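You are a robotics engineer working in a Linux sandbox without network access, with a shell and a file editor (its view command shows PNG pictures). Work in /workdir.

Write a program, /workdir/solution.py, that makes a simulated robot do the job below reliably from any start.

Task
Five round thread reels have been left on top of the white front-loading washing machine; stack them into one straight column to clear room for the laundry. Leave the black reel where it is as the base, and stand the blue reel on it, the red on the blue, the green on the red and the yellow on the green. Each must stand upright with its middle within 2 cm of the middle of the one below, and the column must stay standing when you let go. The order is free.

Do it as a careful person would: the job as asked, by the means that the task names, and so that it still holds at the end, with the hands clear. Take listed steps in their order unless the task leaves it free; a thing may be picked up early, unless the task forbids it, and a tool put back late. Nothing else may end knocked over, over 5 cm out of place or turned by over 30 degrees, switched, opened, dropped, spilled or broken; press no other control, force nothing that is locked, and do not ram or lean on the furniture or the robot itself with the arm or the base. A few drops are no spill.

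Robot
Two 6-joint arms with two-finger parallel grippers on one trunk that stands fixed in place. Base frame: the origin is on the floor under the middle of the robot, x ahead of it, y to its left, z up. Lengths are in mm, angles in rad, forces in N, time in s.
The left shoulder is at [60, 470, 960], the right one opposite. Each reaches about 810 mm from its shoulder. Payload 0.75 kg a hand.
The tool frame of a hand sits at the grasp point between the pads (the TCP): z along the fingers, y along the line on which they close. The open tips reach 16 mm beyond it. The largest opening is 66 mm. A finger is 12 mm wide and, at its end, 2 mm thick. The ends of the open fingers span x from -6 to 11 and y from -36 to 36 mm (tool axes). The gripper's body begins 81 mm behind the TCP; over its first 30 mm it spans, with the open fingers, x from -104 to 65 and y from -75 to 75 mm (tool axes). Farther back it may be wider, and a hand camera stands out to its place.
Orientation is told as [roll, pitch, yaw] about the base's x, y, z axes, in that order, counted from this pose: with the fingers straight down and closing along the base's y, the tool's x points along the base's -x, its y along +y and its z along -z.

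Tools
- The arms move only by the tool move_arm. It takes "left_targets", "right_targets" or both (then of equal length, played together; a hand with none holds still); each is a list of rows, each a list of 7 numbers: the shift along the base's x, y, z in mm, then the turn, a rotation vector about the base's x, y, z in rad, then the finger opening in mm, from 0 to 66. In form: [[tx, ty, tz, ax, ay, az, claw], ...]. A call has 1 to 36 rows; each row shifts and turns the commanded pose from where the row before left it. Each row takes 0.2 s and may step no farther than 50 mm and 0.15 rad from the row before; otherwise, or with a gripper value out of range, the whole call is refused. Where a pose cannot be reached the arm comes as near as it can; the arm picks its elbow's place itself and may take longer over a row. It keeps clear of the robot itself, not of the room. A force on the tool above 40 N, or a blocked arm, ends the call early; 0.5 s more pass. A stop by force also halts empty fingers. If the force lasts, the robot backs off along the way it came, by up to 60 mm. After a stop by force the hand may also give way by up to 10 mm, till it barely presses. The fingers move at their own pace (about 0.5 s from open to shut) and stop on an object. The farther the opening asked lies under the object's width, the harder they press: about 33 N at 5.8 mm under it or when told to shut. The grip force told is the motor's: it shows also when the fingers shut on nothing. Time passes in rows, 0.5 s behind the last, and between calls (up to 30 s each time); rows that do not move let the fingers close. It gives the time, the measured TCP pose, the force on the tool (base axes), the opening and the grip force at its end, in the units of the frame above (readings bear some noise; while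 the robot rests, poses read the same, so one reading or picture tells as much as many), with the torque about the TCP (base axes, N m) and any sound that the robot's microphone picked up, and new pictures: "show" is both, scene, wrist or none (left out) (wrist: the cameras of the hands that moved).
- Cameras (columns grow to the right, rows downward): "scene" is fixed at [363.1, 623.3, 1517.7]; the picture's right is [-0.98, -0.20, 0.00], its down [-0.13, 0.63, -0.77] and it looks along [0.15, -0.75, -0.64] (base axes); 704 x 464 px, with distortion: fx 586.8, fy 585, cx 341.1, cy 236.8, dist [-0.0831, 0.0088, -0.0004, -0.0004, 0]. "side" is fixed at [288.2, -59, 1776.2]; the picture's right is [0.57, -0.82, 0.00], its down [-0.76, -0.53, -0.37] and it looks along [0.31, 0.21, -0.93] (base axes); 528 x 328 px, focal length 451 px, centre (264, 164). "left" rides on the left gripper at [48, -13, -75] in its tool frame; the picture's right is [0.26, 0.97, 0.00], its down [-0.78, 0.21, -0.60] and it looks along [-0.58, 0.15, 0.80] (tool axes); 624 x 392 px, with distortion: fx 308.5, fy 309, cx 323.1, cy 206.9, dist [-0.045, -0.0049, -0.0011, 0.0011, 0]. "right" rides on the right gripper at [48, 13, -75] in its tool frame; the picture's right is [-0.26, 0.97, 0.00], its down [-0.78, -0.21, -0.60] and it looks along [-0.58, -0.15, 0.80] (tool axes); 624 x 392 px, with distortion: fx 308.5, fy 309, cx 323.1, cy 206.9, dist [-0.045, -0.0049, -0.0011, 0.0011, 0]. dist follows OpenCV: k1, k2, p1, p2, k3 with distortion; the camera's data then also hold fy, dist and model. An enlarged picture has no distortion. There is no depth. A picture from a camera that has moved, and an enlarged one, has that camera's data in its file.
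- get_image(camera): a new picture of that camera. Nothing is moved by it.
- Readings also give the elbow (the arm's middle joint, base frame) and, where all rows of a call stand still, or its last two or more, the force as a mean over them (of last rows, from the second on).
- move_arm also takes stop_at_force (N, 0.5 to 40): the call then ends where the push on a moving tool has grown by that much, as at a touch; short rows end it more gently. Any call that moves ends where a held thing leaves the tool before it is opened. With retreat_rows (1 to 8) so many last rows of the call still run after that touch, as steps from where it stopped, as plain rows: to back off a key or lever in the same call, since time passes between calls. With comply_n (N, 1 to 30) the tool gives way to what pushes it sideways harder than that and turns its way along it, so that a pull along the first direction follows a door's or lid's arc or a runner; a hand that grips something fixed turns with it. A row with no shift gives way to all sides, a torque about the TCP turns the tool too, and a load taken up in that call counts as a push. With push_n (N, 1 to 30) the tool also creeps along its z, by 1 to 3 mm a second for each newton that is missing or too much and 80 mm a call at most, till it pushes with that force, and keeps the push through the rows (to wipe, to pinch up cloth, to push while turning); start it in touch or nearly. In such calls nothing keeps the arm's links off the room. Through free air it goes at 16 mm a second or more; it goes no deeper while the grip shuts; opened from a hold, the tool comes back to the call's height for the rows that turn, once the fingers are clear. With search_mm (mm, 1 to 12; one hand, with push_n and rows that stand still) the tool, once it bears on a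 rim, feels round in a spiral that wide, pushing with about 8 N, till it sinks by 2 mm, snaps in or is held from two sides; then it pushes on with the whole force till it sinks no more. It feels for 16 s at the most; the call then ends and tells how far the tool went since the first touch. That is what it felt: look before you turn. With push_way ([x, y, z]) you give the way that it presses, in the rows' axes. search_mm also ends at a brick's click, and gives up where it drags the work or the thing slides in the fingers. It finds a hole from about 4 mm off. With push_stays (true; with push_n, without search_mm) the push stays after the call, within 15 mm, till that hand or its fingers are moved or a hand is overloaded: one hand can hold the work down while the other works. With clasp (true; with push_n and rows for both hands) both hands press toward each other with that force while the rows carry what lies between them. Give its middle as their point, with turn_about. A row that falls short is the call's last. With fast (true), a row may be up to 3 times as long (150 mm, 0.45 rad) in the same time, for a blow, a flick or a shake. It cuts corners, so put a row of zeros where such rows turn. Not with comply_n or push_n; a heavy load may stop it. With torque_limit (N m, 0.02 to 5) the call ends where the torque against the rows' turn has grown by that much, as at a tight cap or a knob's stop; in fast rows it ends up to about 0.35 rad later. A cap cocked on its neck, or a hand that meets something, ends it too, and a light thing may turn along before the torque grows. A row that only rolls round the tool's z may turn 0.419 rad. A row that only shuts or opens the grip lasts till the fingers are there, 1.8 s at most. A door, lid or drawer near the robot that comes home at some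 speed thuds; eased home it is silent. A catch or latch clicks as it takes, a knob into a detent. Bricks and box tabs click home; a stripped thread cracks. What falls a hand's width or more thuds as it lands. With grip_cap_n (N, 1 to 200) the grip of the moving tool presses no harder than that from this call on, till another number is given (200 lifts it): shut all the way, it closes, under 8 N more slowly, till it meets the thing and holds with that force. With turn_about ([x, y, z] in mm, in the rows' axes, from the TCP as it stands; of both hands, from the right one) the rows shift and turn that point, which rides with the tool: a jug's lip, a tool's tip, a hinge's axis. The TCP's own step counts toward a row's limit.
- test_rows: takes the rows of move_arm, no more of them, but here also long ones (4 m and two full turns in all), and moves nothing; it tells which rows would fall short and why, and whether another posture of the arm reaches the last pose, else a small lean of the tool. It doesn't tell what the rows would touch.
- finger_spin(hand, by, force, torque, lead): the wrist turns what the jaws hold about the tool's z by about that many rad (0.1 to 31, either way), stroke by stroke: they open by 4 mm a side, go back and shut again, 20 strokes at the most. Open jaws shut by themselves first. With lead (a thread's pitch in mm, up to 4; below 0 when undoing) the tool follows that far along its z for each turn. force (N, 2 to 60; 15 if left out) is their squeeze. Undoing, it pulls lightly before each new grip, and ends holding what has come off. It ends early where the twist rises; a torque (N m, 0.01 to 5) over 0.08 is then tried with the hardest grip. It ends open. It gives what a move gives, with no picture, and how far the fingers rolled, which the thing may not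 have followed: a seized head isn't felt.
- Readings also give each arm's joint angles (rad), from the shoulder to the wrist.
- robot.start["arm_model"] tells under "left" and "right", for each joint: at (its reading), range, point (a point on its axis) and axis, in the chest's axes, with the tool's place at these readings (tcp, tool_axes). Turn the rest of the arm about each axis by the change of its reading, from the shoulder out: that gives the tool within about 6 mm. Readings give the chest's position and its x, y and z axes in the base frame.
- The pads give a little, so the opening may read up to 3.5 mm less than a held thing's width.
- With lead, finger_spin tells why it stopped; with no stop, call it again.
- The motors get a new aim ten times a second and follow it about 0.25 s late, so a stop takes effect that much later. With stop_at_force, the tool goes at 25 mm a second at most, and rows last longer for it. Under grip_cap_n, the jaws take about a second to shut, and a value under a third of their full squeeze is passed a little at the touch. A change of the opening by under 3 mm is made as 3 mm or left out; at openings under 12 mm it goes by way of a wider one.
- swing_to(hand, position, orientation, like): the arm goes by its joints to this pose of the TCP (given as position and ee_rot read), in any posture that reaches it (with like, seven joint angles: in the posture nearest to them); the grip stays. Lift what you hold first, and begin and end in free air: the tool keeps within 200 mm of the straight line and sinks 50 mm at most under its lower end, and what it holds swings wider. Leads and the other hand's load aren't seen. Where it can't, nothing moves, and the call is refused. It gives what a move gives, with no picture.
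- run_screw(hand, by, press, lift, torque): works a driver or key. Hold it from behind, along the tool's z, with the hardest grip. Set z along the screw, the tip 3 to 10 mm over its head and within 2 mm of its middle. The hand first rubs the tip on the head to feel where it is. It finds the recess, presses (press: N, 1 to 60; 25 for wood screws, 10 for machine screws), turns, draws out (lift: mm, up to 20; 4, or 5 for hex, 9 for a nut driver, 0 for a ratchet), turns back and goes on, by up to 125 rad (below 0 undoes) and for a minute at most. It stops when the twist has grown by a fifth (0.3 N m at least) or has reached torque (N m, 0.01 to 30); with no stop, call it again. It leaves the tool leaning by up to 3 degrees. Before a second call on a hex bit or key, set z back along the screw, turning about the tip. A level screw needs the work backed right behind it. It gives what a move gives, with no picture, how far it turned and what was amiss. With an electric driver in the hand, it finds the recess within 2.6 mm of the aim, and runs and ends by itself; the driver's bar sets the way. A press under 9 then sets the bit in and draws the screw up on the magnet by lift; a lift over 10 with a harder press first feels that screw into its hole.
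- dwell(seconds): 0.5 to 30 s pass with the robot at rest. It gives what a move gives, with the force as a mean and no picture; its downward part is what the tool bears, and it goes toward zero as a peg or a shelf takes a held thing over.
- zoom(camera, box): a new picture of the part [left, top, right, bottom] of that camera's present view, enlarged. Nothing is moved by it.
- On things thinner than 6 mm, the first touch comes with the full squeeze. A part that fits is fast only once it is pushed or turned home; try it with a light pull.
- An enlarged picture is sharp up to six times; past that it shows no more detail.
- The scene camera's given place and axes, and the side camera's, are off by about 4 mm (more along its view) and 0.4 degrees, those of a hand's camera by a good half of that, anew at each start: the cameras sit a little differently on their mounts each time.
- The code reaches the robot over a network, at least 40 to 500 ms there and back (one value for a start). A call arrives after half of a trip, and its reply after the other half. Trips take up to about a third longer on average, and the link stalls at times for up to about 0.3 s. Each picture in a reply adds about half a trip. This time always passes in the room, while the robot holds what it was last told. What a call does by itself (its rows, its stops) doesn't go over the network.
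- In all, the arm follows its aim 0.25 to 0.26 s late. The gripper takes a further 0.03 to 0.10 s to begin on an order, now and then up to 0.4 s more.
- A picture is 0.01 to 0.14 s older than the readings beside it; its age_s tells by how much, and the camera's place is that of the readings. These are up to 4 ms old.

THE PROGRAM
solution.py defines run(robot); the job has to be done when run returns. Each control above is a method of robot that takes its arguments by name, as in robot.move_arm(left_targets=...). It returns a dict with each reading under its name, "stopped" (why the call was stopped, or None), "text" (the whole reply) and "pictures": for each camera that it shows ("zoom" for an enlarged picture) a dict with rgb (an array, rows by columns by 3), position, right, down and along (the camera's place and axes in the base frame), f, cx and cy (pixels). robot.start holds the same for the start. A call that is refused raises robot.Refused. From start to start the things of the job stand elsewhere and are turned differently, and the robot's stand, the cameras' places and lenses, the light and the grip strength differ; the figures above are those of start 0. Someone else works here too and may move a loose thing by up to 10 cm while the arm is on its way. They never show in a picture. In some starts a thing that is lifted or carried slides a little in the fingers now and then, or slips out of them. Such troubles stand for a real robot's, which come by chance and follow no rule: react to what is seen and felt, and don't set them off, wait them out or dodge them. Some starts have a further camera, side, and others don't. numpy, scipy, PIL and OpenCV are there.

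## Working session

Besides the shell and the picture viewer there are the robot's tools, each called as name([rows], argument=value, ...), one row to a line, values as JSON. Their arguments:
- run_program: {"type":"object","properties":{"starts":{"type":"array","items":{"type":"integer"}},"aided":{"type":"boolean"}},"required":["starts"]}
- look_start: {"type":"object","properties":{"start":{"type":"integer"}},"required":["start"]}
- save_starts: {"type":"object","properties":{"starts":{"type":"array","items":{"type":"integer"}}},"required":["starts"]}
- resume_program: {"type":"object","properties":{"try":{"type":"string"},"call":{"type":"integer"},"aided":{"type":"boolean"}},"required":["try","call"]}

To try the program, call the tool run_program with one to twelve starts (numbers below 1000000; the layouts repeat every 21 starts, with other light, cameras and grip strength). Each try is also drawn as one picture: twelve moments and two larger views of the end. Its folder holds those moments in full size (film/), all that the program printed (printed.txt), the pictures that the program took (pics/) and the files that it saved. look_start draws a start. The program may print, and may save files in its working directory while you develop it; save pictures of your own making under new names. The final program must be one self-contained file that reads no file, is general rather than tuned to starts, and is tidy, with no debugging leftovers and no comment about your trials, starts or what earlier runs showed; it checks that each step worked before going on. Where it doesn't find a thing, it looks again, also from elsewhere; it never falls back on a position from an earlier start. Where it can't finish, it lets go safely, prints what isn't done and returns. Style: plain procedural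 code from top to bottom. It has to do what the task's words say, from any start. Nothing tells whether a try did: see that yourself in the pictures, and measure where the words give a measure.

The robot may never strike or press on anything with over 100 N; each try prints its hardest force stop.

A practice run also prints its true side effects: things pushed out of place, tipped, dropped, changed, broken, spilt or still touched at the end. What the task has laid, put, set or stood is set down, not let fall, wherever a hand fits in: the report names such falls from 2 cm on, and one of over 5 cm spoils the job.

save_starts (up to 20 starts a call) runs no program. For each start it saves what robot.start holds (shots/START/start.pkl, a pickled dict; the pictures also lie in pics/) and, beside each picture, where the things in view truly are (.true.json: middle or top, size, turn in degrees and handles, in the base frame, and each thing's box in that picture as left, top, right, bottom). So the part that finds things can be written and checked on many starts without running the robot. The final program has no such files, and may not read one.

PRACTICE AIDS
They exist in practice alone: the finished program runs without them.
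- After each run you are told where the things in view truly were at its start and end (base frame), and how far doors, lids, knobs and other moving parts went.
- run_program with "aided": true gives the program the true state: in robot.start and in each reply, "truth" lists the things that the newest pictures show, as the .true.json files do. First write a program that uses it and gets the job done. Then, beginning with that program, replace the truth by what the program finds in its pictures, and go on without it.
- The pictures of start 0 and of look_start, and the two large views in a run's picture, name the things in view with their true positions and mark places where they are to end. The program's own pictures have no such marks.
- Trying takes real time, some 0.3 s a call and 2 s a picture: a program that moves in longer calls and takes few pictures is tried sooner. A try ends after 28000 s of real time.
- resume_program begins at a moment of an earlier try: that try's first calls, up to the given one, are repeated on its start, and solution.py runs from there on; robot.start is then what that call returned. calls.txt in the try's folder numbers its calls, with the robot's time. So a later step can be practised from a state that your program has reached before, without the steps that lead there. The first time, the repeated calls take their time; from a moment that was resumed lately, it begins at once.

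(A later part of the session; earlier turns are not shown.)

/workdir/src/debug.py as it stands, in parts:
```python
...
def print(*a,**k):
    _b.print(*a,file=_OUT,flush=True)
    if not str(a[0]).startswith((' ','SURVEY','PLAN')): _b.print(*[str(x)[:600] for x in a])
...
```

```bash
cd /workdir && ls runs/012_start20/ runs/012_start20/pics | tail -60 | tr '\n' ' '; grep -n -E "^ *(29[0-9]|30[0-9])" runs/012_start20/calls.txt | cut -c1-150 | head -30; awk '/PLAN yellow/{c++} c>=3' runs/012_start1/log.txt | cut -c1-230 | sed -n 27,75p
```

```text
405_scene.json 405_scene.png 406_zoom.json 406_zoom.png 407_zoom.json 407_zoom.png 408_zoom.json 408_zoom.png 409_zoom.json 409_zoom.png 410_zoom.json 410_zoom.png 411_scene.json 411_scene.png 412_zoom.json 412_zoom.png 413_zoom.json 413_zoom.png 414_zoom.json 414_zoom.png 415_zoom.json 415_zoom.png 416_zoom.json 416_zoom.png 417_scene.json 417_scene.png 418_zoom.json 418_zoom.png 419_zoom.json 419_zoom.png 420_zoom.json 420_zoom.png 421_zoom.json 421_zoom.png 422_zoom.json 422_zoom.png 423_scene.json 423_scene.png 424_zoom.json 424_zoom.png 425_zoom.json 425_zoom.png 426_zoom.json 426_zoom.png 427_zoom.json 427_zoom.png 428_zoom.json 428_zoom.png 429_scene.json 429_scene.png 430_zoom.json 430_zoom.png 431_zoom.json 431_zoom.png 432_zoom.json 432_zoom.png 433_zoom.json 433_zoom.png 434_zoom.json 434_zoom.png 290:290 622.9 s get_image
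291:291 626.6 s move_arm
292:292 628.3 s move_arm
293:293 636.4 s move_arm
294:294 641.3 s move_arm
295:295 642.7 s move_arm
296:296 645.2 s move_arm
297:297 647.3 s move_arm
298:298 648.8 s move_arm
299:299 650.3 s move_arm
300:300 650.9 s get_image
301:301 653.5 s move_arm
302:302 654.0 s get_image
303:303 656.6 s move_arm
304:304 656.9 s get_image
305:305 658.7 s move_arm
306:306 660.2 s move_arm
307:307 667.0 s move_arm
308:308 672.7 s move_arm
309:309 673.8 s swing_to
   reg green 40 True #125 q0.92 v1.00 dshift [ -7.3 -10.2  -8.6] shift [ 2.7  1.6 -5. ] tilt [ 0.6 -0.3  0. ]
      move r 1 by [ 6.3 11.3 11.9] err [-0.6  0.  -0.6] [-0.1 -0.1 -0.2] lag [ -3.   3. -11.   8.  -1.  -5.] q [ 0.95  0.66  0.32  1.03 -0.41] F 5 t 656.1
   held #126 q0.74 v1.00 [12.5  3.1  2. ] pitch 18.7 roll -0.2 open 28.8
   reg green 14 True #127 q0.92 v1.00 dshift [1.6 0.3 2.4] shift [ 4.2  1.9 -2.6] tilt [0.4 0.2 0. ]
      move r 1 by [ 64.8  44.3 -58.9] err [ 0.4  0.8 -1.9] [-0.3  0.2 -0. ] lag [ -2.  10.   4.  19.  -2. -17.] q [ 0.82  1.01  1.79  0.42 -1.86] F 3 t 666.5
   held #128 q0.71 v1.00 [12.7  3.   1.5] pitch 18.4 roll -1.0 open 28.8
   reg green 12 True #129 q0.96 v0.52 dshift [4.5 9.7 7.1] shift [ 8.8 11.6  4.5] tilt [ 0.5  0.7 -0. ]
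      move r 1 by [ -6.5 -13.5  29.1] err [ 1.2  1.6 -6.1] [-0.5  0.5 -0.1] lag [ -2.  33.   5.  21.   2. -20.] q [ 0.88  1.02  1.58  0.41 -1.66] F 14 t 670.4
      move r 1 by [-1.2 -1.6  6.1] err [ 1.7  1.3 -4.3] [-0.2  0.1 -0.1] lag [ -1.  33.   5.  19.   0. -16.] q [ 0.88  1.02  1.6   0.42 -1.69] F 4 t 672.3
      move r 1 by [-1.7 -1.3  4.3] err [ 1.2  1.1 -6.8] [-0.5  0.6 -0.2] lag [ -2.  32.   0.  14.   4. -15.] q [ 0.88  1.02  1.59  0.41 -1.67] F 15 t 674.2
      move r 1 by [-1.2 -1.1  6.8] err [ 1.2  0.8 -5.4] [-0.3  0.2 -0.2] lag [-1. 30. -6. -5.  3.  7.] q [ 0.88  1.03  1.6   0.41 -1.69] F 12 t 676.1
      move r 1 by [71.2 19.2 -0.6] err [ 1.3 -0.8 -2.9] [-0.1 -0.  -0.2] lag [  1.   7. -12.  -8.  -1.  12.] q [ 0.55  0.45  1.15  0.52 -1.19] F 6 t 693.7
      move r 1 by [-1.3  0.8  2.9] err [ 1.2 -1.2  2.1] [-0.4 -0.  -0.4] lag [  2.  24.   5.  32.   1. -31.] q [ 0.55  0.43  1.11  0.52 -1.15] F 19 t 695.0
      move r 1 by [ -1.2   1.2 -14.1] err [ 1.5  0.4 -2.9] [0.  0.5 0. ] lag [  1.  34.  13.  10.  -9. -16.] q [ 0.54  0.48  1.21  0.51 -1.25] F 23 t 697.5
      move r 1 by [-1.5 -0.4  2.9] err [ 1.8 -0.2 -1.4] [-0.4  0.3 -0.3] lag [  0.  31.  16.  37.  -7. -36.] q [ 0.55  0.48  1.19  0.51 -1.23] F 5 t 699.4
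   held #130 q0.80 v1.00 [12.5  2.6  1.2] pitch 18.2 roll -1.1 open 28.8
   FOOT beside 2.0 gap 6.9 lean 11.3
      move r 1 by [ 0.   0.  -2.5] err [ 1.3 -1.   0.8] [ 0.2  0.2 -0.4] lag [  1.  22.   0.   6.   0. -10.] q [ 0.55  0.49  1.2   0.5  -1.24] F 9 t 702.1
   held #131 q0.79 v1.00 [12.6  2.6  1.3] pitch 17.5 roll -0.9 open 28.8
   FOOT beside 3.7 gap 5.2 lean 10.7
      move r 1 by [-3.5  1.3  3. ] err [ 1.6  0.9 -3.3] [ 0.2  0.1 -0.1] lag [-0. 33.  6. -3. -2. -4.] q [ 0.55  0.5   1.28  0.49 -1.32] F 23 t 704.9
      move r 1 by [-1.6 -0.9  3.3] err [ 1.3  0.3 -2.9] [-0.1  0.2 -0.3] lag [-1. 28.  1.  5.  0. -4.] q [ 0.55  0.51  1.27  0.49 -1.31] F 14 t 706.8
      move r 1 by [-1.3 -0.3  2.9] err [ 0.5 -0.7 -3.6] [-0.2  0.4 -0.4] lag [ -1.  19. -15.   1.   7.  -0.] q [ 0.56  0.53  1.28  0.49 -1.32] F 7 t 708.7
      move r 1 by [-0.5  0.7  3.6] err [ 0.5 -0.9 -3.7] [-0.4  0.3 -0.2] lag [  0.   3. -17.   3.  -1.   1.] q [ 0.56  0.52  1.27  0.49 -1.32] F 23 t 710.6
   held #132 q0.80 v1.00 [12.3  2.5  1.7] pitch 17.8 roll -1.1 open 28.8
   FOOT beside 0.9 gap 4.6 lean 11.9
      move r 1 by [ 0.   0.  -2.5] err [ 1.7 -0.9  1.5] [ 0.2  0.1 -0.5] lag [  0.  23.   4.   9.   2. -13.] q [ 0.56  0.53  1.28  0.48 -1.32] F 7 t 713.4
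   held #133 q0.76 v1.00 [12.3  3.   1.2] pitch 18.1 roll -0.9 open 28.8
   FOOT beside 2.3 gap 3.6 lean 12.2
      move r 1 by [ 0.   0.  -2.5] err [ 0.8 -0.8  2.6] [ 0.5  0.2 -0.4] lag [-0. 20. -1. -2.  2. -5.] q [ 0.56  0.54  1.3   0.47 -1.34] F 20 t 716.1
   held #134 q0.76 v1.00 [12.5  2.7  1.4] pitch 17.6 roll -1.0 open 28.8
   FOOT beside 3.5 gap 3.6 lean 12.1
      move r 1 by [ 0.   0.  -2.5] err [-0.3 -0.2  2.5] [0.1 0.1 0. ] lag [  0.  21.   4.   9.  -8. -13.] q [ 0.57  0.54  1.31  0.47 -1.34] F 11 t 718.9
   held #135 q0.73 v1.00 [12.4  2.6  1.4] pitch 17.6 roll -1.0 open 28.8
   FOOT beside 3.4 gap 3.6 lean 12.2
!!! call 356 t 721.0 None ['heard: thud']
      move r 1 by [-22.2 -42.6  80. ] err [ 1.3  1.7 -4. ] [-0.2  0.2  0.1] lag [-1. 33.  8.  7. -8. -4.] q [ 0.77  0.65  1.19  0.54 -1.2 ] F 15 t 727.3
      move r 2 by [-305.9  -83.4 -116.8] err [-0.3  1.1 -6.5] [-0.5  0.4  0. ] lag [ -1.  31. -10.  -2.   2.  -1.] q [1.08 0.96 0.   1.71 1.05] F 21 t 743.1
SURVEY top 853.1 {'black': [609.4, 61.0, 880.6], 'blue': [611.6, 63.2, 935.6], 'red': [614.6, 64.0, 990.6], 'green': [616.0, 65.6, 1045.6], 'yellow': [595.6, -34.9, 880.6]} [([486.0, -120.0, 868.0], 18.0)]
PLAN yellow right pitch 30 swing -30 direct rate -8.8 cpu 2.7
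      move r 1 by [207.5  22.3 -96.8] err [-0.3 -0.   1. ] [ 0.3  0.2 -0.1] lag [-0.  3. -0. -8. -5.  2.] q [ 0.9   1.17 -0.68  0.84  1.11] F 6 t 755.8
   reg yellow 45 True #141 q0.93 v1.00 dshift [ -9.8 -18.2  -7.9] shift [ 1.3 -1.8  0.2] tilt [ 0.  -1.4  0. ]
      move r 1 by [10.  18.2  6.9] err [-2.4 -1.  -4.3] [-0.4  0.7 -0.2] lag [ -2.   8.  -9.  -8. -12.   1.] q [ 0.82  1.02 -0.59  0.93  1.02] F 17 t 760.4
      move r 1 by [2.4 1.  4.3] err [-0.6  1.6 -2.4] [-0.1 -0.   0.5] lag [ -3.  42. -12.  -7.  -3.   3.] q [ 0.82  1.02 -0.6   0.91  1.02] F 8 t 761.7
   reg yellow 14 True #142 q0.91 v1.00 dshift [1.3 1.9 0.5] shift [2.6 0.1 0.7] tilt [-0.4 -0.5  0. ]
      move r 1 by [ 45.    3.9 -61.6] err [-0.3 -0.6 -1. ] [ 0.1  0.4 -0.4] lag [ -3.   7.   2. -15.  -9.   7.] q [ 0.68  1.16 -1.3   0.66  1.69] F 6 t 767.2
   reg yellow 12 True #143 q0.88 v1.00 dshift [8.4 1.  1.2] shift [11.1  1.1  1.8] tilt [-0.  -0.8  0. ]
      move r 1 by [ 26.1   5.1 -20.1] err [-0.8 -0.6 -2.7] [-0.1  0.4 -0.1] lag [ -0.   8.  -5. -10.  -6.   5.] q [ 0.58  1.05 -1.27  0.63  1.64] F 10 t 772.3
   reg yellow 8 True #144 q0.76 v1.00 dshift [ 1.2  0.9 -0. ] shift [12.3  2.   1.8] tilt [-0.5 -0.5  0. ]
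```

```bash
cd /workdir && python3 - <<'EOF'
import glob,json,cv2,numpy as np
for run,t0,t1 in (('012_start20',600,662),('012_start1',645,724)):
    fs=sorted(glob.glob(f'runs/{run}/pics/*.json'))
    j=json.load(open(fs[5])); print(j.keys())
    break
EOF
sed -n 275,308p runs/012_start20/calls.txt | tr '\n' ';'; ls runs/012_start20/pics/*.png | sed 's/.*\///' | awk -F_ '$1>=150 && $1<=190' | tr '\n' ' '; ls runs/012_start20/ runs/012_start20/film
```

```text
dict_keys(['position', 'right', 'down', 'along', 'f', 'cx', 'cy', 'age_s'])
275 585.0 s move_arm;276 586.6 s move_arm;277 587.0 s get_image;278 588.8 s move_arm;279 590.4 s move_arm;280 598.6 s move_arm;281 603.1 s move_arm;282 603.5 s get_image;283 607.8 s move_arm;284 608.3 s get_image;285 614.9 s move_arm;286 615.3 s get_image;287 616.1 s get_image;288 621.7 s move_arm;289 622.1 s get_image;290 622.9 s get_image;291 626.6 s move_arm;292 628.3 s move_arm;293 636.4 s move_arm;294 641.3 s move_arm;295 642.7 s move_arm;296 645.2 s move_arm;297 647.3 s move_arm;298 648.8 s move_arm;299 650.3 s move_arm;300 650.9 s get_image;301 653.5 s move_arm;302 654.0 s get_image;303 656.6 s move_arm;304 656.9 s get_image;305 658.7 s move_arm;306 660.2 s move_arm;307 667.0 s move_arm;308 672.7 s move_arm;153_right.png 157_right.png 160_right.png 165_right.png 181_scene.png 182_zoom.png 183_zoom.png 184_zoom.png 185_zoom.png 186_zoom.png 188_right.png 190_right.png runs/012_start20/:
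calls.txt
film
film.png
fits0.jpg
fits1.jpg
fits2.jpg
fits3.jpg
log.npy
log.txt
pics
printed.txt
solution.py

runs/012_start20/film:
00_0s.png
01_71s.png
02_113s.png
03_213s.png
04_310s.png
05_464s.png
06_547s.png
07_657s.png
08_708s.png
09_775s.png
10_807s.png
11_833s.png
```

```bash
cd /workdir && ls runs/012_start20/pics/*.png | sed 's/.*\///' | awk -F_ '$1>=270 && $1<=315' | tr '\n' ' '; echo; ls runs/012_start1/pics/*.png | sed 's/.*\///' | awk -F_ '$1>=315 && $1<=365' | tr '\n' ' '; ls runs/012_start1/film
```

```text
272_left.png 274_left.png 277_left.png 291_scene.png 292_zoom.png 293_zoom.png 294_zoom.png 295_zoom.png 296_zoom.png 298_right.png 300_right.png 301_scene.png 303_right.png 304_scene.png 306_right.png 310_right.png 
326_scene.png 327_zoom.png 328_zoom.png 329_zoom.png 330_zoom.png 331_zoom.png 334_right.png 336_right.png 337_scene.png 339_right.png 340_scene.png 345_right.png 350_right.png 354_right.png 359_right.png 361_right.png 363_right.png 364_scene.png 00_0s.png
01_84s.png
02_170s.png
03_328s.png
04_465s.png
05_585s.png
06_744s.png
07_861s.png
08_946s.png
09_1049s.png
10_1125s.png
11_1201s.png
```

View /workdir/runs/012_start20/film/07_657s.png

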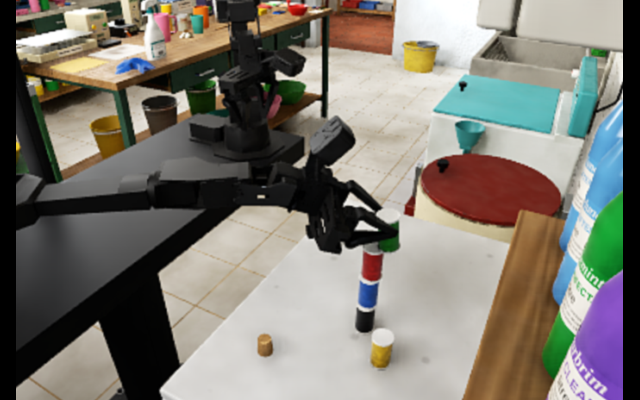

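```bash
cd /workdir && ls runs/012_start20/pics/*.png | sed 's/.*\///' | awk -F_ '$1>=306 && $1<=345' | tr '\n' ' '; echo; ls runs/012_start1/pics/*.png | sed 's/.*\///' | awk -F_ '$1>=364 && $1<=415' | tr '\n' ' '; cat runs/012_start20/pics/310_right.json
```

```text
306_right.png 310_right.png 316_right.png 318_right.png 320_right.png 321_scene.png 323_right.png 324_scene.png 334_right.png 336_right.png 339_right.png 345_scene.png 
364_scene.png 367_right.png 368_scene.png 379_right.png 381_right.png 387_right.png 389_right.png 391_right.png 393_right.png 401_scene.png 402_zoom.png 403_zoom.png 404_zoom.png 405_zoom.png 406_zoom.png 408_right.png 411_right.png 412_scene.png 414_right.png 415_scene.png {"position": [481.3, 17.4, 872.1], "right": [-0.3284, 0.9346, 0.1371], "down": [-0.1408, -0.192, 0.9712], "along": [0.9339, 0.2997, 0.1947], "f": 308.5, "cx": 323.1, "cy": 206.9, "fy": 309.0, "dist": [-0.045, -0.0049, -0.0011, 0.0011, 0], "model": "radial", "age_s": 0.121}
```

```bash
cd /workdir && python3 - <<'EOF'
import cv2,numpy as np
def sheet(run,names,out):
    ims=[]
    for n in names:
        im=cv2.imread(f'runs/{run}/pics/{n}_right.png'); im=im[::-1,::-1].copy()
        cv2.putText(im,run[4:]+' '+n,(5,20),0,0.6,(0,0,255),2); ims.append(im)
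    cv2.imwrite(out,np.vstack([np.hstack(ims[i:i+2]) for i in range(0,len(ims),2)]))
sheet('012_start20',['318','320','323','334','336','339'],'/tmp/a.png')
sheet('012_start1',['363','367','379','393'],'/tmp/b.png')
EOF
```

```text
(no output)
```

View /tmp/a.png

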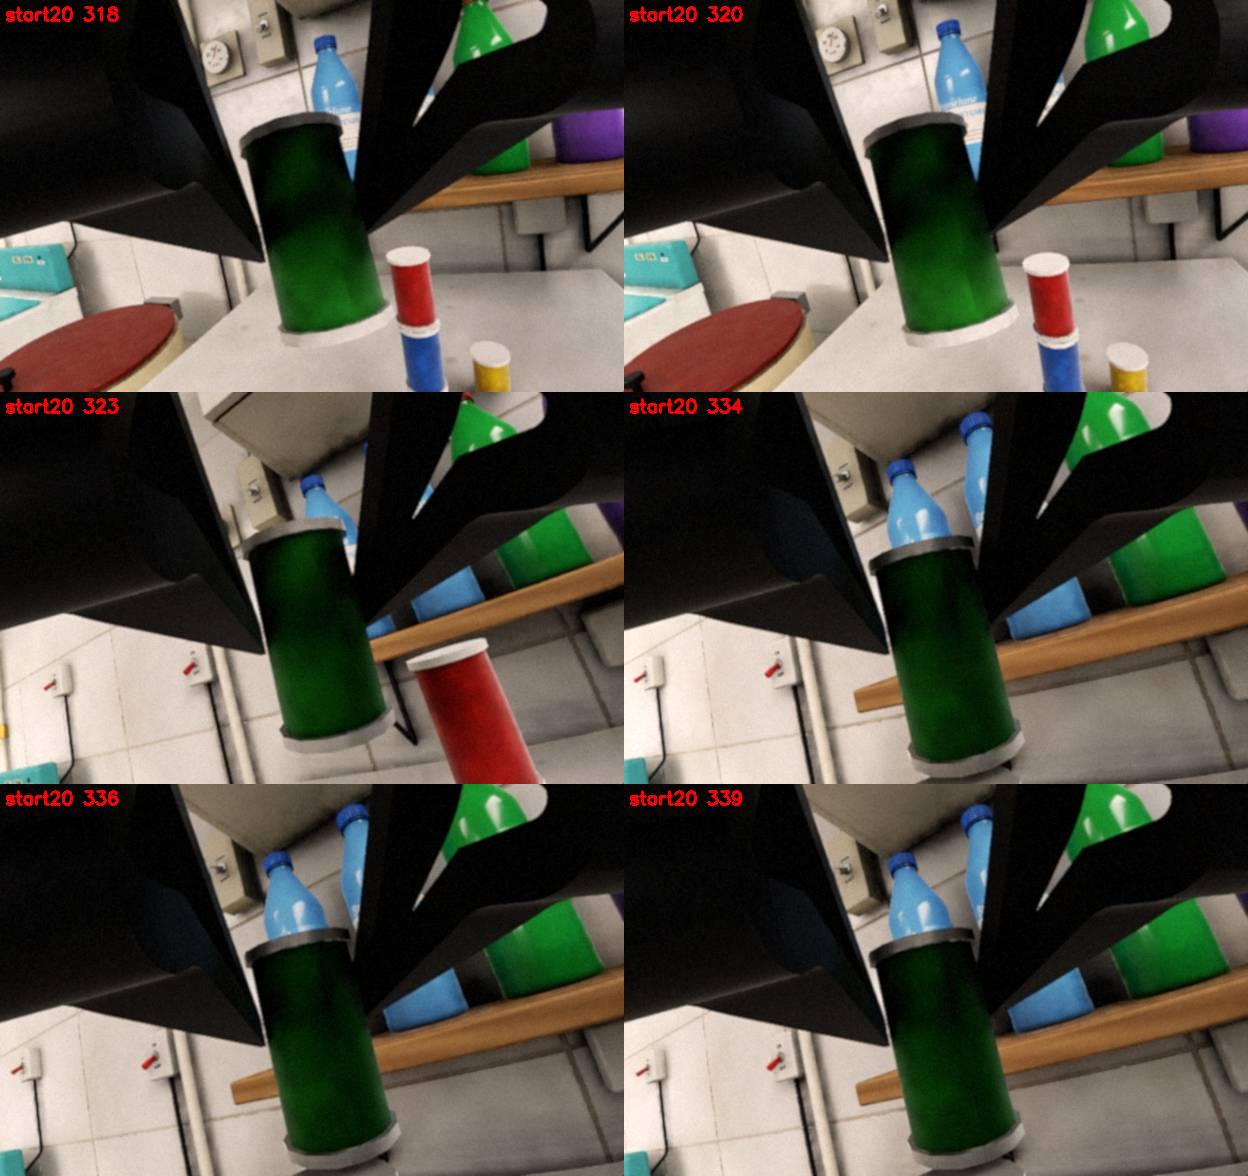

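View /tmp/b.png

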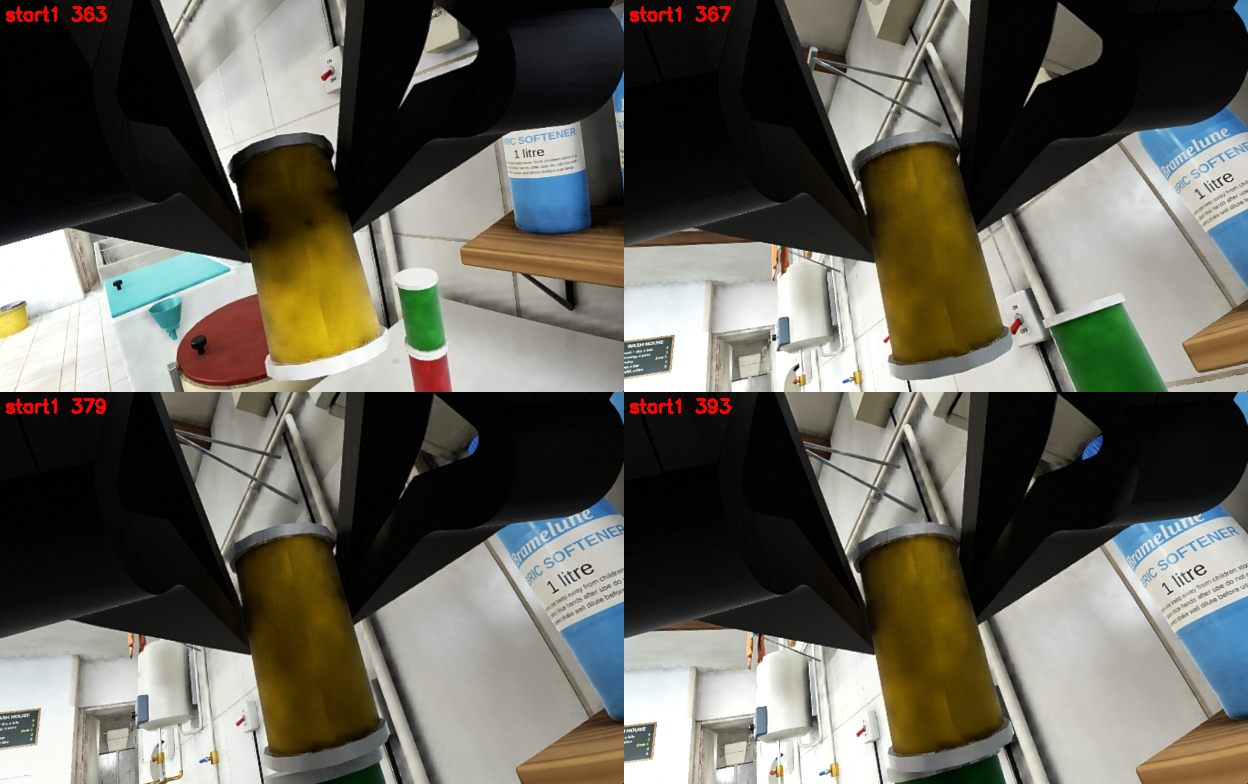

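```bash
cd /workdir; for s in 20 7 6 1; do echo == $s; awk '/place way/{p=1} /^SURVEY/{p=0} p' runs/012_start$s/log.txt | awk '/      move/{match($0,/ q \[[^]]*\]/); q=substr($0,RSTART,RLENGTH); a=$2; next} /held/{next} {sub(/dshift \[[^]]*\] /,""); print $0, (/reg/? a q:"")}' | cut -c1-170 | grep -v "reg .* 40 "; done | head -190
```

```text
== 20
   place way: rate 23.0 swing -20 lean 0 
   place way: rate 19.7 swing -10 lean 0 
   reg black 14 True #33 q0.86 v1.00 shift [-7.6 -5.2  5.1] tilt [5.3 1.4 0. ] r q [ 0.77  0.97 -0.66  0.72  0.79]
   reg black 12 True #35 q0.88 v1.00 shift [-1.7  0.3  5.3] tilt [ 5.4  2.  -0. ] r q [ 0.57  0.82 -0.78  0.51  0.84]
   reg black 7 True #37 q0.75 v0.29 shift [0.4 2.6 6.1] tilt [ 4.9  1.8 -0. ] r q [ 0.46  0.58 -0.48  0.58  0.47]
   FOOT beside 1.9 gap 6.1 lean 0.9 
   reg black 7 True #39 q0.76 v0.35 shift [-0.3  2.5  6.5] tilt [ 4.7  1.7 -0. ] r q [ 0.45  0.58 -0.49  0.58  0.47]
   FOOT beside 2.6 gap 2.2 lean 1.1 
   reg black 7 True #41 q0.82 v0.35 shift [0.2 2.4 6. ] tilt [ 5.   1.7 -0. ] r q [ 0.45  0.59 -0.5   0.57  0.49]
   FOOT beside 1.5 gap 0.7 lean 0.8 
   place way: rate 22.3 swing 0 lean 0 
   place way: rate 19.9 swing -10 lean 0 
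   reg blue 14 True #69 q0.86 v1.00 shift [-11.7  -5.    2.8] tilt [ 4.8 -0.3  0.1] r q [ 0.76  0.76 -0.53  0.89  0.62]
   reg blue 12 True #71 q0.77 v0.85 shift [-6.6 -0.1  3.8] tilt [ 5.7 -0.9  0.1] r q [ 0.64  0.83 -0.83  0.49  0.88]
   reg blue 7 False #73 q0.31 v0.08 shift [-4.1  2.3  4.4] tilt [ 5.7 -0.9  0.1] r q [ 0.5   0.51 -0.43  0.61  0.42]
   FOOT beside 2.0 gap 8.7 lean 1.8 
   reg blue 7 True #75 q0.68 v0.20 shift [-1.7  1.4  7.9] tilt [ 5.9 -0.5  0.1] r q [ 0.5   0.53 -0.43  0.58  0.42]
   FOOT beside 3.2 gap 9.3 lean 2.0 
   reg blue 7 True #77 q0.86 v0.30 shift [-1.   1.1  7.4] tilt [ 6.3 -0.3  0.1] r q [ 0.52  0.56 -0.48  0.57  0.46]
   FOOT beside 0.2 gap 6.4 lean 1.9 
   reg blue 7 True #79 q0.83 v0.36 shift [0.1 1.5 6.6] tilt [ 6.  -0.2  0.1] r q [ 0.51  0.57 -0.48  0.56  0.46]
   FOOT beside 1.0 gap 0.8 lean 1.5 
   reg blue 7 True #81 q0.86 v0.38 shift [0.1 1.4 6.4] tilt [ 5.8 -0.   0.1] r q [ 0.51  0.57 -0.48  0.56  0.46]
   FOOT beside 1.2 gap 0.4 lean 1.7 
   place way: rate 23.5 swing -10 lean 0 
   place way: rate 15.9 swing 0 lean 0 
   reg red 14 True #109 q0.91 v1.00 shift [-19.   -9.3   1.9] tilt [ 5.3 -1.7  0.1] r q [ 0.86  0.7  -0.24  0.97  0.24]
   reg red 12 True #111 q0.66 v0.77 shift [-20.1  -3.5   5.3] tilt [ 6.  -0.8  0.1] r q [ 0.77  0.99 -0.77  0.19  0.75]
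   FOOT beside 2.1 gap 1.0 lean 9.2 
   FOOT beside 1.8 gap 0.9 lean 9.1 
   FOOT beside 2.7 gap 0.7 lean 9.4 
!!! call 305 t 658.7 None ['heard: thud'] 
== 7
   place way: rate 20.1 swing 0 lean 0 
   reg black 14 True #19 q0.95 v1.00 shift [-1.6 18.3  2.4] tilt [-2.9  0.6  0. ] l q [ 0.9   1.19  0.43  0.49 -0.52]
   reg black 12 True #21 q0.92 v1.00 shift [ 3.4 15.4  5.7] tilt [-2.9  0.9  0. ] l q [ 0.66  0.92  0.28  0.44 -0.32]
   reg black 7 True #23 q0.82 v0.42 shift [ 6.2 12.1  6.8] tilt [-3.4  1.3  0. ] l q [ 0.42  0.47  0.09  0.69 -0.06]
   FOOT beside 4.6 gap 0.1 lean 4.4 
   reg black 7 True #25 q0.82 v0.46 shift [ 3.5 12.7  6.7] tilt [-3.4  1.3  0. ] l q [ 0.34  0.26  0.08  0.89 -0.03]
   FOOT beside 2.4 gap 2.2 lean 2.2 
   reg black 7 True #27 q0.83 v0.50 shift [ 1.9 13.7  6.8] tilt [-3.4  1.3  0. ] l q [ 0.34  0.27  0.08  0.88 -0.03]
   FOOT beside 3.4 gap 0.0 lean 2.6 
   place way: rate 22.7 swing 20 lean 0 
   reg blue 14 True #43 q0.94 v1.00 shift [-8.2 20.  -5.6] tilt [-4.5 -3.9  0. ] r q [ 1.11  1.34  0.72  0.64 -0.83]
   reg blue 12 True #45 q0.92 v1.00 shift [-7.1 22.3 -4.6] tilt [-4.9 -3.2  0. ] r q [ 0.84  1.15  1.13  0.5  -1.22]
   reg blue 7 True #47 q0.85 v0.35 shift [-3.9 17.8 -6. ] tilt [-5.  -3.3  0. ] r q [ 0.58  0.7   0.94  0.63 -1.01]
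   FOOT beside 6.2 gap 3.1 lean 0.7 
   reg blue 7 True #49 q0.83 v0.31 shift [-4.1 18.  -5.7] tilt [-5.1 -3.3  0. ] r q [ 0.58  0.7   0.95  0.62 -1.01]
   FOOT beside 0.8 gap 6.7 lean 0.3 
   reg blue 7 True #51 q0.82 v0.40 shift [-3.6 17.1 -5.4] tilt [-4.9 -3.   0.1] r q [ 0.58  0.71  0.97  0.6  -1.03]
   FOOT beside 1.8 gap -0.3 lean 0.3 
   place way: rate 23.0 swing 20 lean 0 
   place way: rate 19.0 swing -10 lean 0 
   reg red 14 True #79 q0.93 v1.00 shift [-11.2  13.6   0.5] tilt [-4.3 -8.  -0.2] r q [ 0.9   0.79 -0.25  0.92  0.51]
   reg red 12 True #81 q0.79 v0.81 shift [-7.1 16.5  2.6] tilt [-4.9 -7.8 -0.1] r q [ 0.77  0.84 -0.4   0.54  0.6 ]
   reg red 7 True #83 q0.65 v0.18 shift [-1.7 12.9  4.8] tilt [-4.3 -7.4 -0.2] r q [ 0.61  0.52 -0.14  0.67  0.3 ]
   FOOT beside 4.0 gap 11.4 lean 1.0 
   reg red 7 True #85 q0.92 v0.38 shift [-2.  12.7  5.4] tilt [-4.5 -7.1 -0.1] r q [ 0.61  0.56 -0.17  0.63  0.33]
   FOOT beside 1.3 gap 3.7 lean 1.0 
   reg red 7 True #87 q0.92 v0.40 shift [-1.9 12.4  5.1] tilt [-4.8 -6.8 -0.1] r q [ 0.61  0.56 -0.17  0.63  0.33]
   FOOT beside 1.6 gap 1.7 lean 1.5 
   reg red 7 True #89 q0.93 v0.42 shift [-2.3 12.5  4.7] tilt [-4.9 -6.7 -0.1] r q [ 0.61  0.57 -0.18  0.62  0.33]
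   FOOT beside 1.0 gap 0.7 lean 1.3 
   place way: rate 15.1 swing 0 lean 2 
   reg green 14 True #104 q0.82 v1.00 shift [-6.9 10.6 -0.8] tilt [-4.2 -6.4 -0.1] r q [ 1.01  0.82 -0.04  0.92  0.22]
   reg green 12 True #106 q0.93 v0.76 shift [-6.8 17.2 -0.1] tilt [-4.8 -6.  -0. ] r q [ 0.91  0.97 -0.06  0.35  0.19]
   reg green 7 True #108 q0.78 v0.28 shift [-1.3 12.6  0.5] tilt [-4.2 -5.3 -0.1] r q [ 0.66  0.48  0.18  0.66 -0.05]
   FOOT beside 8.9 gap 3.5 lean 6.0 
   FOOT beside 2.3 gap 10.1 lean 6.6 
   FOOT beside 2.9 gap 7.1 lean 7.1 
   FOOT beside 3.3 gap 10.3 lean 6.8 
   reg green 7 True #113 q0.75 v0.29 shift [-0.9 11.6  0.8] tilt [-4.1 -5.  -0. ] r q [ 0.63  0.41  0.14  0.71 -0.03]
   FOOT beside 2.0 gap 3.7 lean 5.7 
   reg green 7 True #115 q0.78 v0.28 shift [-1.4 11.1  1.3] tilt [-4.2 -4.8 -0. ] r q [ 0.62  0.4   0.14  0.71 -0.03]
   FOOT beside 2.2 gap 4.7 lean 5.7 
   FOOT beside 2.3 gap 12.4 lean 6.2 
   reg green 7 True #118 q0.74 v0.28 shift [-1.9 10.9  1.4] tilt [-4.3 -4.7 -0. ] r q [ 0.62  0.4   0.15  0.71 -0.04]
   FOOT beside 2.6 gap 5.9 lean 6.1 
   FOOT beside 2.9 gap 7.4 lean 6.1 
   FOOT beside 3.3 gap 11.4 lean 6.3 
   reg green 7 True #122 q0.75 v0.29 shift [-2.4 10.7  1.5] tilt [-4.3 -4.6 -0. ] r q [ 0.61  0.39  0.16  0.71 -0.04]
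   FOOT beside 4.4 gap 3.9 lean 6.0 
   FOOT beside 4.6 gap 9.7 lean 6.5 
   FOOT beside 5.7 gap 5.7 lean 6.5 
   reg green 7 True #126 q0.72 v0.33 shift [-1.6 10.4  1.2] tilt [-4.5 -4.6 -0. ] r q [ 0.61  0.39  0.12  0.71 -0.02]
   FOOT beside 3.8 gap 0.2 lean 5.1 
== 6
   place way: rate 22.4 swing -10 lean 0 
   reg black 14 True #19 q0.93 v1.00 shift [-4.7 -8.3  9.6] tilt [2.  0.7 0. ] r q [ 0.84  1.11 -0.69  0.62  0.89]
   reg black 12 True #21 q0.93 v1.00 shift [ 0.2 -5.9  9.2] tilt [2.1 0.8 0. ] r q [ 0.65  0.98 -0.85  0.43  0.97]
   reg black 7 True #23 q0.80 v0.36 shift [ 2.9 -4.3  9. ] tilt [2.2 1.  0. ] r q [ 0.55  0.8  -0.58  0.41  0.64]
   FOOT beside 1.0 gap 6.9 lean 0.6 
   reg black 7 True #25 q0.85 v0.43 shift [ 3.3 -4.2  8.9] tilt [ 2.3  1.1 -0. ] r q [ 0.55  0.81 -0.59  0.4   0.66]
   FOOT beside 0.6 gap 1.8 lean 0.8 
   reg black 7 True #27 q0.86 v0.45 shift [ 2.9 -4.5  9.1] tilt [ 2.1  1.2 -0. ] r q [ 0.55  0.81 -0.59  0.39  0.66]
   FOOT beside 0.5 gap 0.1 lean 1.0 
   place way: rate 21.5 swing -10 lean 0 
   reg blue 14 True #42 q0.94 v1.00 shift [-4.8 -7.7  7.7] tilt [2.  0.1 0. ] r q [ 0.86  0.97 -0.56  0.77  0.72]
   reg blue 12 True #44 q0.85 v0.83 shift [-2.9 -5.8  8.6] tilt [ 2.4 -0.5  0. ] r q [ 0.7   0.89 -0.73  0.51  0.83]
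   reg blue 7 True #46 q0.80 v0.31 shift [ 0.8 -4.5 10.2] tilt [ 2.7 -0.2  0. ] r q [ 0.57  0.64 -0.43  0.56  0.47]
   FOOT beside 2.4 gap 10.3 lean 0.6 
   reg blue 7 True #48 q0.85 v0.41 shift [ 1.1 -4.2  9.6] tilt [ 2.6 -0.1  0. ] r q [ 0.56  0.66 -0.45  0.53  0.48]
   FOOT beside 4.2 gap 0.5 lean 0.9 
   reg blue 7 True #50 q0.84 v0.39 shift [ 2.3 -4.1  9.7] tilt [2.7 0.1 0. ] r q [ 0.57  0.66 -0.44  0.56  0.47]
   FOOT beside 0.9 gap 5.9 lean 0.4 
   reg blue 7 True #52 q0.86 v0.44 shift [ 2.6 -4.2  9.6] tilt [2.6 0.3 0. ] r q [ 0.57  0.67 -0.46  0.54  0.49]
   FOOT beside 1.5 gap 1.7 lean 0.5 
   reg blue 7 True #54 q0.86 v0.46 shift [ 2.1 -4.2  9.1] tilt [2.6 0.3 0. ] r q [ 0.57  0.68 -0.45  0.53  0.48]
   FOOT beside 1.7 gap 0.1 lean 0.9 
   place way: rate 20.4 swing 10 lean 0 
   reg red 14 True #69 q0.92 v1.00 shift [-2.  14.9  0.7] tilt [-1.2  1.6  0. ] l q [ 0.76  0.53  0.44  1.04 -0.56]
   reg red 12 False #71 q0.81 v0.73 shift [-2.  14.9  0.7] tilt [-1.2  1.6  0. ] l q [ 0.72  0.86  1.01  0.43 -1.09]
the red reel is not where it was 
   place way: rate 15.6 swing 0 lean 0 
   reg red 14 True #79 q0.91 v1.00 shift [-2.3 18.3  2.3] tilt [-2.2  1.3  0. ] l q [ 0.93  0.84  0.28  0.84 -0.32]
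   reg red 12 True #81 q0.79 v0.73 shift [11.5 26.   5.2] tilt [-2.6  2.   0. ] l q [ 0.79  0.97  0.59  0.25 -0.6 ]
   FOOT beside 1.6 gap 7.2 lean 3.3 
   FOOT beside 1.6 gap 7.9 lean 2.8 
   FOOT beside 1.5 gap 7.4 lean 3.3 
   FOOT beside 2.2 gap 7.6 lean 2.9 
   FOOT beside 1.8 gap 7.4 lean 2.8 
   FOOT beside 2.1 gap 7.3 lean 3.0 
   FOOT beside 1.8 gap 6.9 lean 3.0 
   place way: rate 18.5 swing 0 lean 0 
   reg green 14 True #103 q0.86 v1.00 shift [-17.1  -9.7   7.4] tilt [ 2.8 -2.4  0.1] r q [ 0.91  0.61 -0.15  1.1   0.22]
   reg green 12 True #105 q0.73 v0.74 shift [-5.3 -6.7  8.1] tilt [ 2.7 -1.3  0. ] r q [ 0.89  0.99 -0.41  0.28  0.43]
   reg green 7 True #107 q0.86 v0.29 shift [ 1.  -3.4 10.6] tilt [ 3.1 -0.6  0. ] r q [ 0.68  0.56 -0.02  0.57  0.01]
   FOOT beside 1.9 gap 3.8 lean 1.2 
   reg green 7 True #109 q0.81 v0.32 shift [ 0.8 -3.8 10.6] tilt [ 2.8 -0.6  0. ] r q [ 0.68  0.57 -0.03  0.57  0.01]
   FOOT beside 1.5 gap 0.6 lean 1.2 
== 1
   place way: rate 23.5 swing 0 lean 0 
   reg black 14 True #20 q0.91 v1.00 shift [-5.2 12.8  9.1] tilt [-4.   0.3 -0.1] l q [ 1.01  1.29  0.4   0.59 -0.48]
   reg black 12 True #22 q0.89 v1.00 shift [-4.1  9.4  8.9] tilt [-3.9 -0.1 -0.1] l q [ 0.75  0.99  0.25  0.6  -0.26]
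   reg black 7 True #24 q0.83 v0.38 shift [-0.1  6.5  8.6] tilt [-4.1  0.1 -0.1] l q [ 0.55  0.69  0.09  0.68 -0.05]
   FOOT beside 4.8 gap 7.0 lean 0.3 
   reg black 7 True #26 q0.88 v0.50 shift [0.8 5.8 7.9] tilt [-3.8  0.  -0.1] l q [ 0.57  0.72  0.1   0.67 -0.06]
   FOOT beside 0.8 gap 1.7 lean 0.7 
   reg black 7 True #28 q0.86 v0.52 shift [0.4 6.3 7.9] tilt [-3.9  0.1 -0.1] l q [ 0.57  0.73  0.1   0.66 -0.06]
   FOOT beside 0.7 gap 0.5 lean 0.4 
   confirm red #31 q0.36 v1.00 [564.  -54.  869.1] None 
   place way: rate 22.4 swing 0 lean 0 
   reg blue 14 True #44 q0.92 v1.00 shift [-10.3  14.5   6.3] tilt [-4.6 -1.6 -0.1] l q [ 1.02  1.18  0.31  0.66 -0.38]
   reg blue 12 True #46 q0.86 v1.00 shift [-3.8 10.   8.5] tilt [-4.1 -0.3 -0.1] l q [ 0.78  0.88  0.2   0.69 -0.23]
   reg blue 7 True #48 q0.86 v0.45 shift [-0.   6.5  8.2] tilt [-4.3 -0.3 -0.1] l q [ 0.64  0.71  0.09  0.66 -0.05]
   FOOT beside 1.6 gap 7.8 lean 0.2 
   reg blue 7 True #50 q0.88 v0.51 shift [0.3 6.1 8. ] tilt [-4.2 -0.2 -0.1] l q [ 0.63  0.72  0.1   0.65 -0.05]
   FOOT beside 2.4 gap 1.9 lean 0.4 
   reg blue 7 True #52 q0.85 v0.50 shift [-0.2  6.4  7.9] tilt [-4.3 -0.1 -0.1] l q [ 0.63  0.73  0.11  0.63 -0.06]
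   FOOT beside 2.7 gap 0.2 lean 0.3 
   place way: rate 22.6 swing 0 lean 0 
   reg red 14 True #67 q0.80 v1.00 shift [-15.5  18.1   4.9] tilt [-4.7 -3.1 -0.2] l q [ 1.01  0.97  0.26  0.88 -0.31]
   reg red 12 True #69 q0.62 v0.82 shift [-12.   10.2   7. ] tilt [-4.9 -3.3 -0.2] l q [ 0.84  0.91  0.24  0.59 -0.25]
   reg red 7 True #72 q0.83 v0.31 shift [-2.9  9.1 10.9] tilt [-6.  -2.2 -0.1] l q [ 0.66  0.61  0.04  0.7  -0.01]
   FOOT beside 7.6 gap 4.3 lean 1.5 
   reg red 7 True #74 q0.89 v0.38 shift [-1.8  8.9  9.7] tilt [-5.9 -2.1 -0.1] l q [ 0.68  0.63  0.07  0.71 -0.02]
   FOOT beside 1.2 gap 6.7 lean 1.8 
   reg red 7 True #76 q0.90 v0.42 shift [-1.5  8.5  9.9] tilt [-5.7 -2.  -0.1] l q [ 0.68  0.65  0.06  0.7  -0.02]
   FOOT beside 1.4 gap 2.6 lean 1.9 
   reg red 7 True #79 q0.85 v0.43 shift [-2.4  8.7  9.1] tilt [-5.7 -2.  -0.1] l q [ 0.68  0.65  0.07  0.68 -0.02]
   FOOT beside 1.7 gap 1.3 lean 3.2 
   place way: rate 18.7 swing -50 lean 0 
   place way: rate 16.7 swing 0 lean 0 
the left arm does not reach that pose 
   place way: rate -inf none 
   place way: rate -10.7 swing 0 lean 12 
   place way: rate -3.0 swing 20 lean 14 
   reg green 14 True #127 q0.92 v1.00 shift [ 4.2  1.9 -2.6] tilt [0.4 0.2 0. ] r q [ 0.95  0.66  0.32  1.03 -0.41]
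   reg green 12 True #129 q0.96 v0.52 shift [ 8.8 11.6  4.5] tilt [ 0.5  0.7 -0. ] r q [ 0.82  1.01  1.79  0.42 -1.86]
   FOOT beside 2.0 gap 6.9 lean 11.3 
   FOOT beside 3.7 gap 5.2 lean 10.7 
   FOOT beside 0.9 gap 4.6 lean 11.9 
   FOOT beside 2.3 gap 3.6 lean 12.2 
   FOOT beside 3.5 gap 3.6 lean 12.1 
   FOOT beside 3.4 gap 3.6 lean 12.2 
!!! call 356 t 721.0 None ['heard: thud'] 
   place way: rate -inf none 
   place way: rate -inf none 
   place way: rate -inf none 
   place way: rate -inf none 
   place way: rate 6.9 swing -10 lean 0 
   place way: rate 21.2 swing 10 lean 0 
the left arm does not reach that pose 
   place way: rate 2.9 swing -0 lean 10 
   reg green 14 True #169 q0.83 v1.00 shift [-33.7  23.4   3.2] tilt [-5.6 -7.2 -0.5] l q [ 0.83  0.41  0.17  1.28 -0.2 ]
   reg green 12 False #171 q0.61 v0.67 shift [-33.7  23.4   3.2] tilt [-5.6 -7.2 -0.5] l q [ 0.89  0.99  0.48  0.29 -0.5 ]
the green reel is not where it was 
   place way: rate 19.8 swing -20 lean 0 
   reg green 14 True #179 q0.81 v1.00 shift [-19.7  32.4   3.6] tilt [-5.7 -4.   0.1] l q [ 0.94  0.56 -0.21  1.27  0.3 ]
```

```bash
cd /workdir && python3 - <<'EOF'
import cv2,numpy as np,glob,re
# last scene picture before each release (near look), cropped round the column
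tiles=[]
for run in ('012_start20','012_start1','012_start7','012_start9'):
    fs=sorted(glob.glob(f'runs/{run}/pics/*.png')); names=[f.split('/')[-1][:-4] for f in fs]
    got=[]
    for i,n in enumerate(names):
        if n.endswith('scene') and i+1<len(names) and names[i+1].endswith('zoom'):
            js=[j for j in range(i) if names[j].endswith('scene')]
            if js and not names[js[-1]+1].endswith('zoom'): got.append(fs[js[-1]])
    for f in got[-4:] if run!='012_start1' else got[1:5]:
        im=cv2.imread(f); im=cv2.resize(im[40:340,130:430],(300,300)); cv2.putText(im,run[4:]+' '+f.split('/')[-1][:3],(3,15),0,0.5,(0,0,255),1); tiles.append(im)
cv2.imwrite('/tmp/a.png',np.vstack([np.hstack(tiles[i:i+4]) for i in range(0,len(tiles),4)]))
EOF
```

```text
(no output)
```

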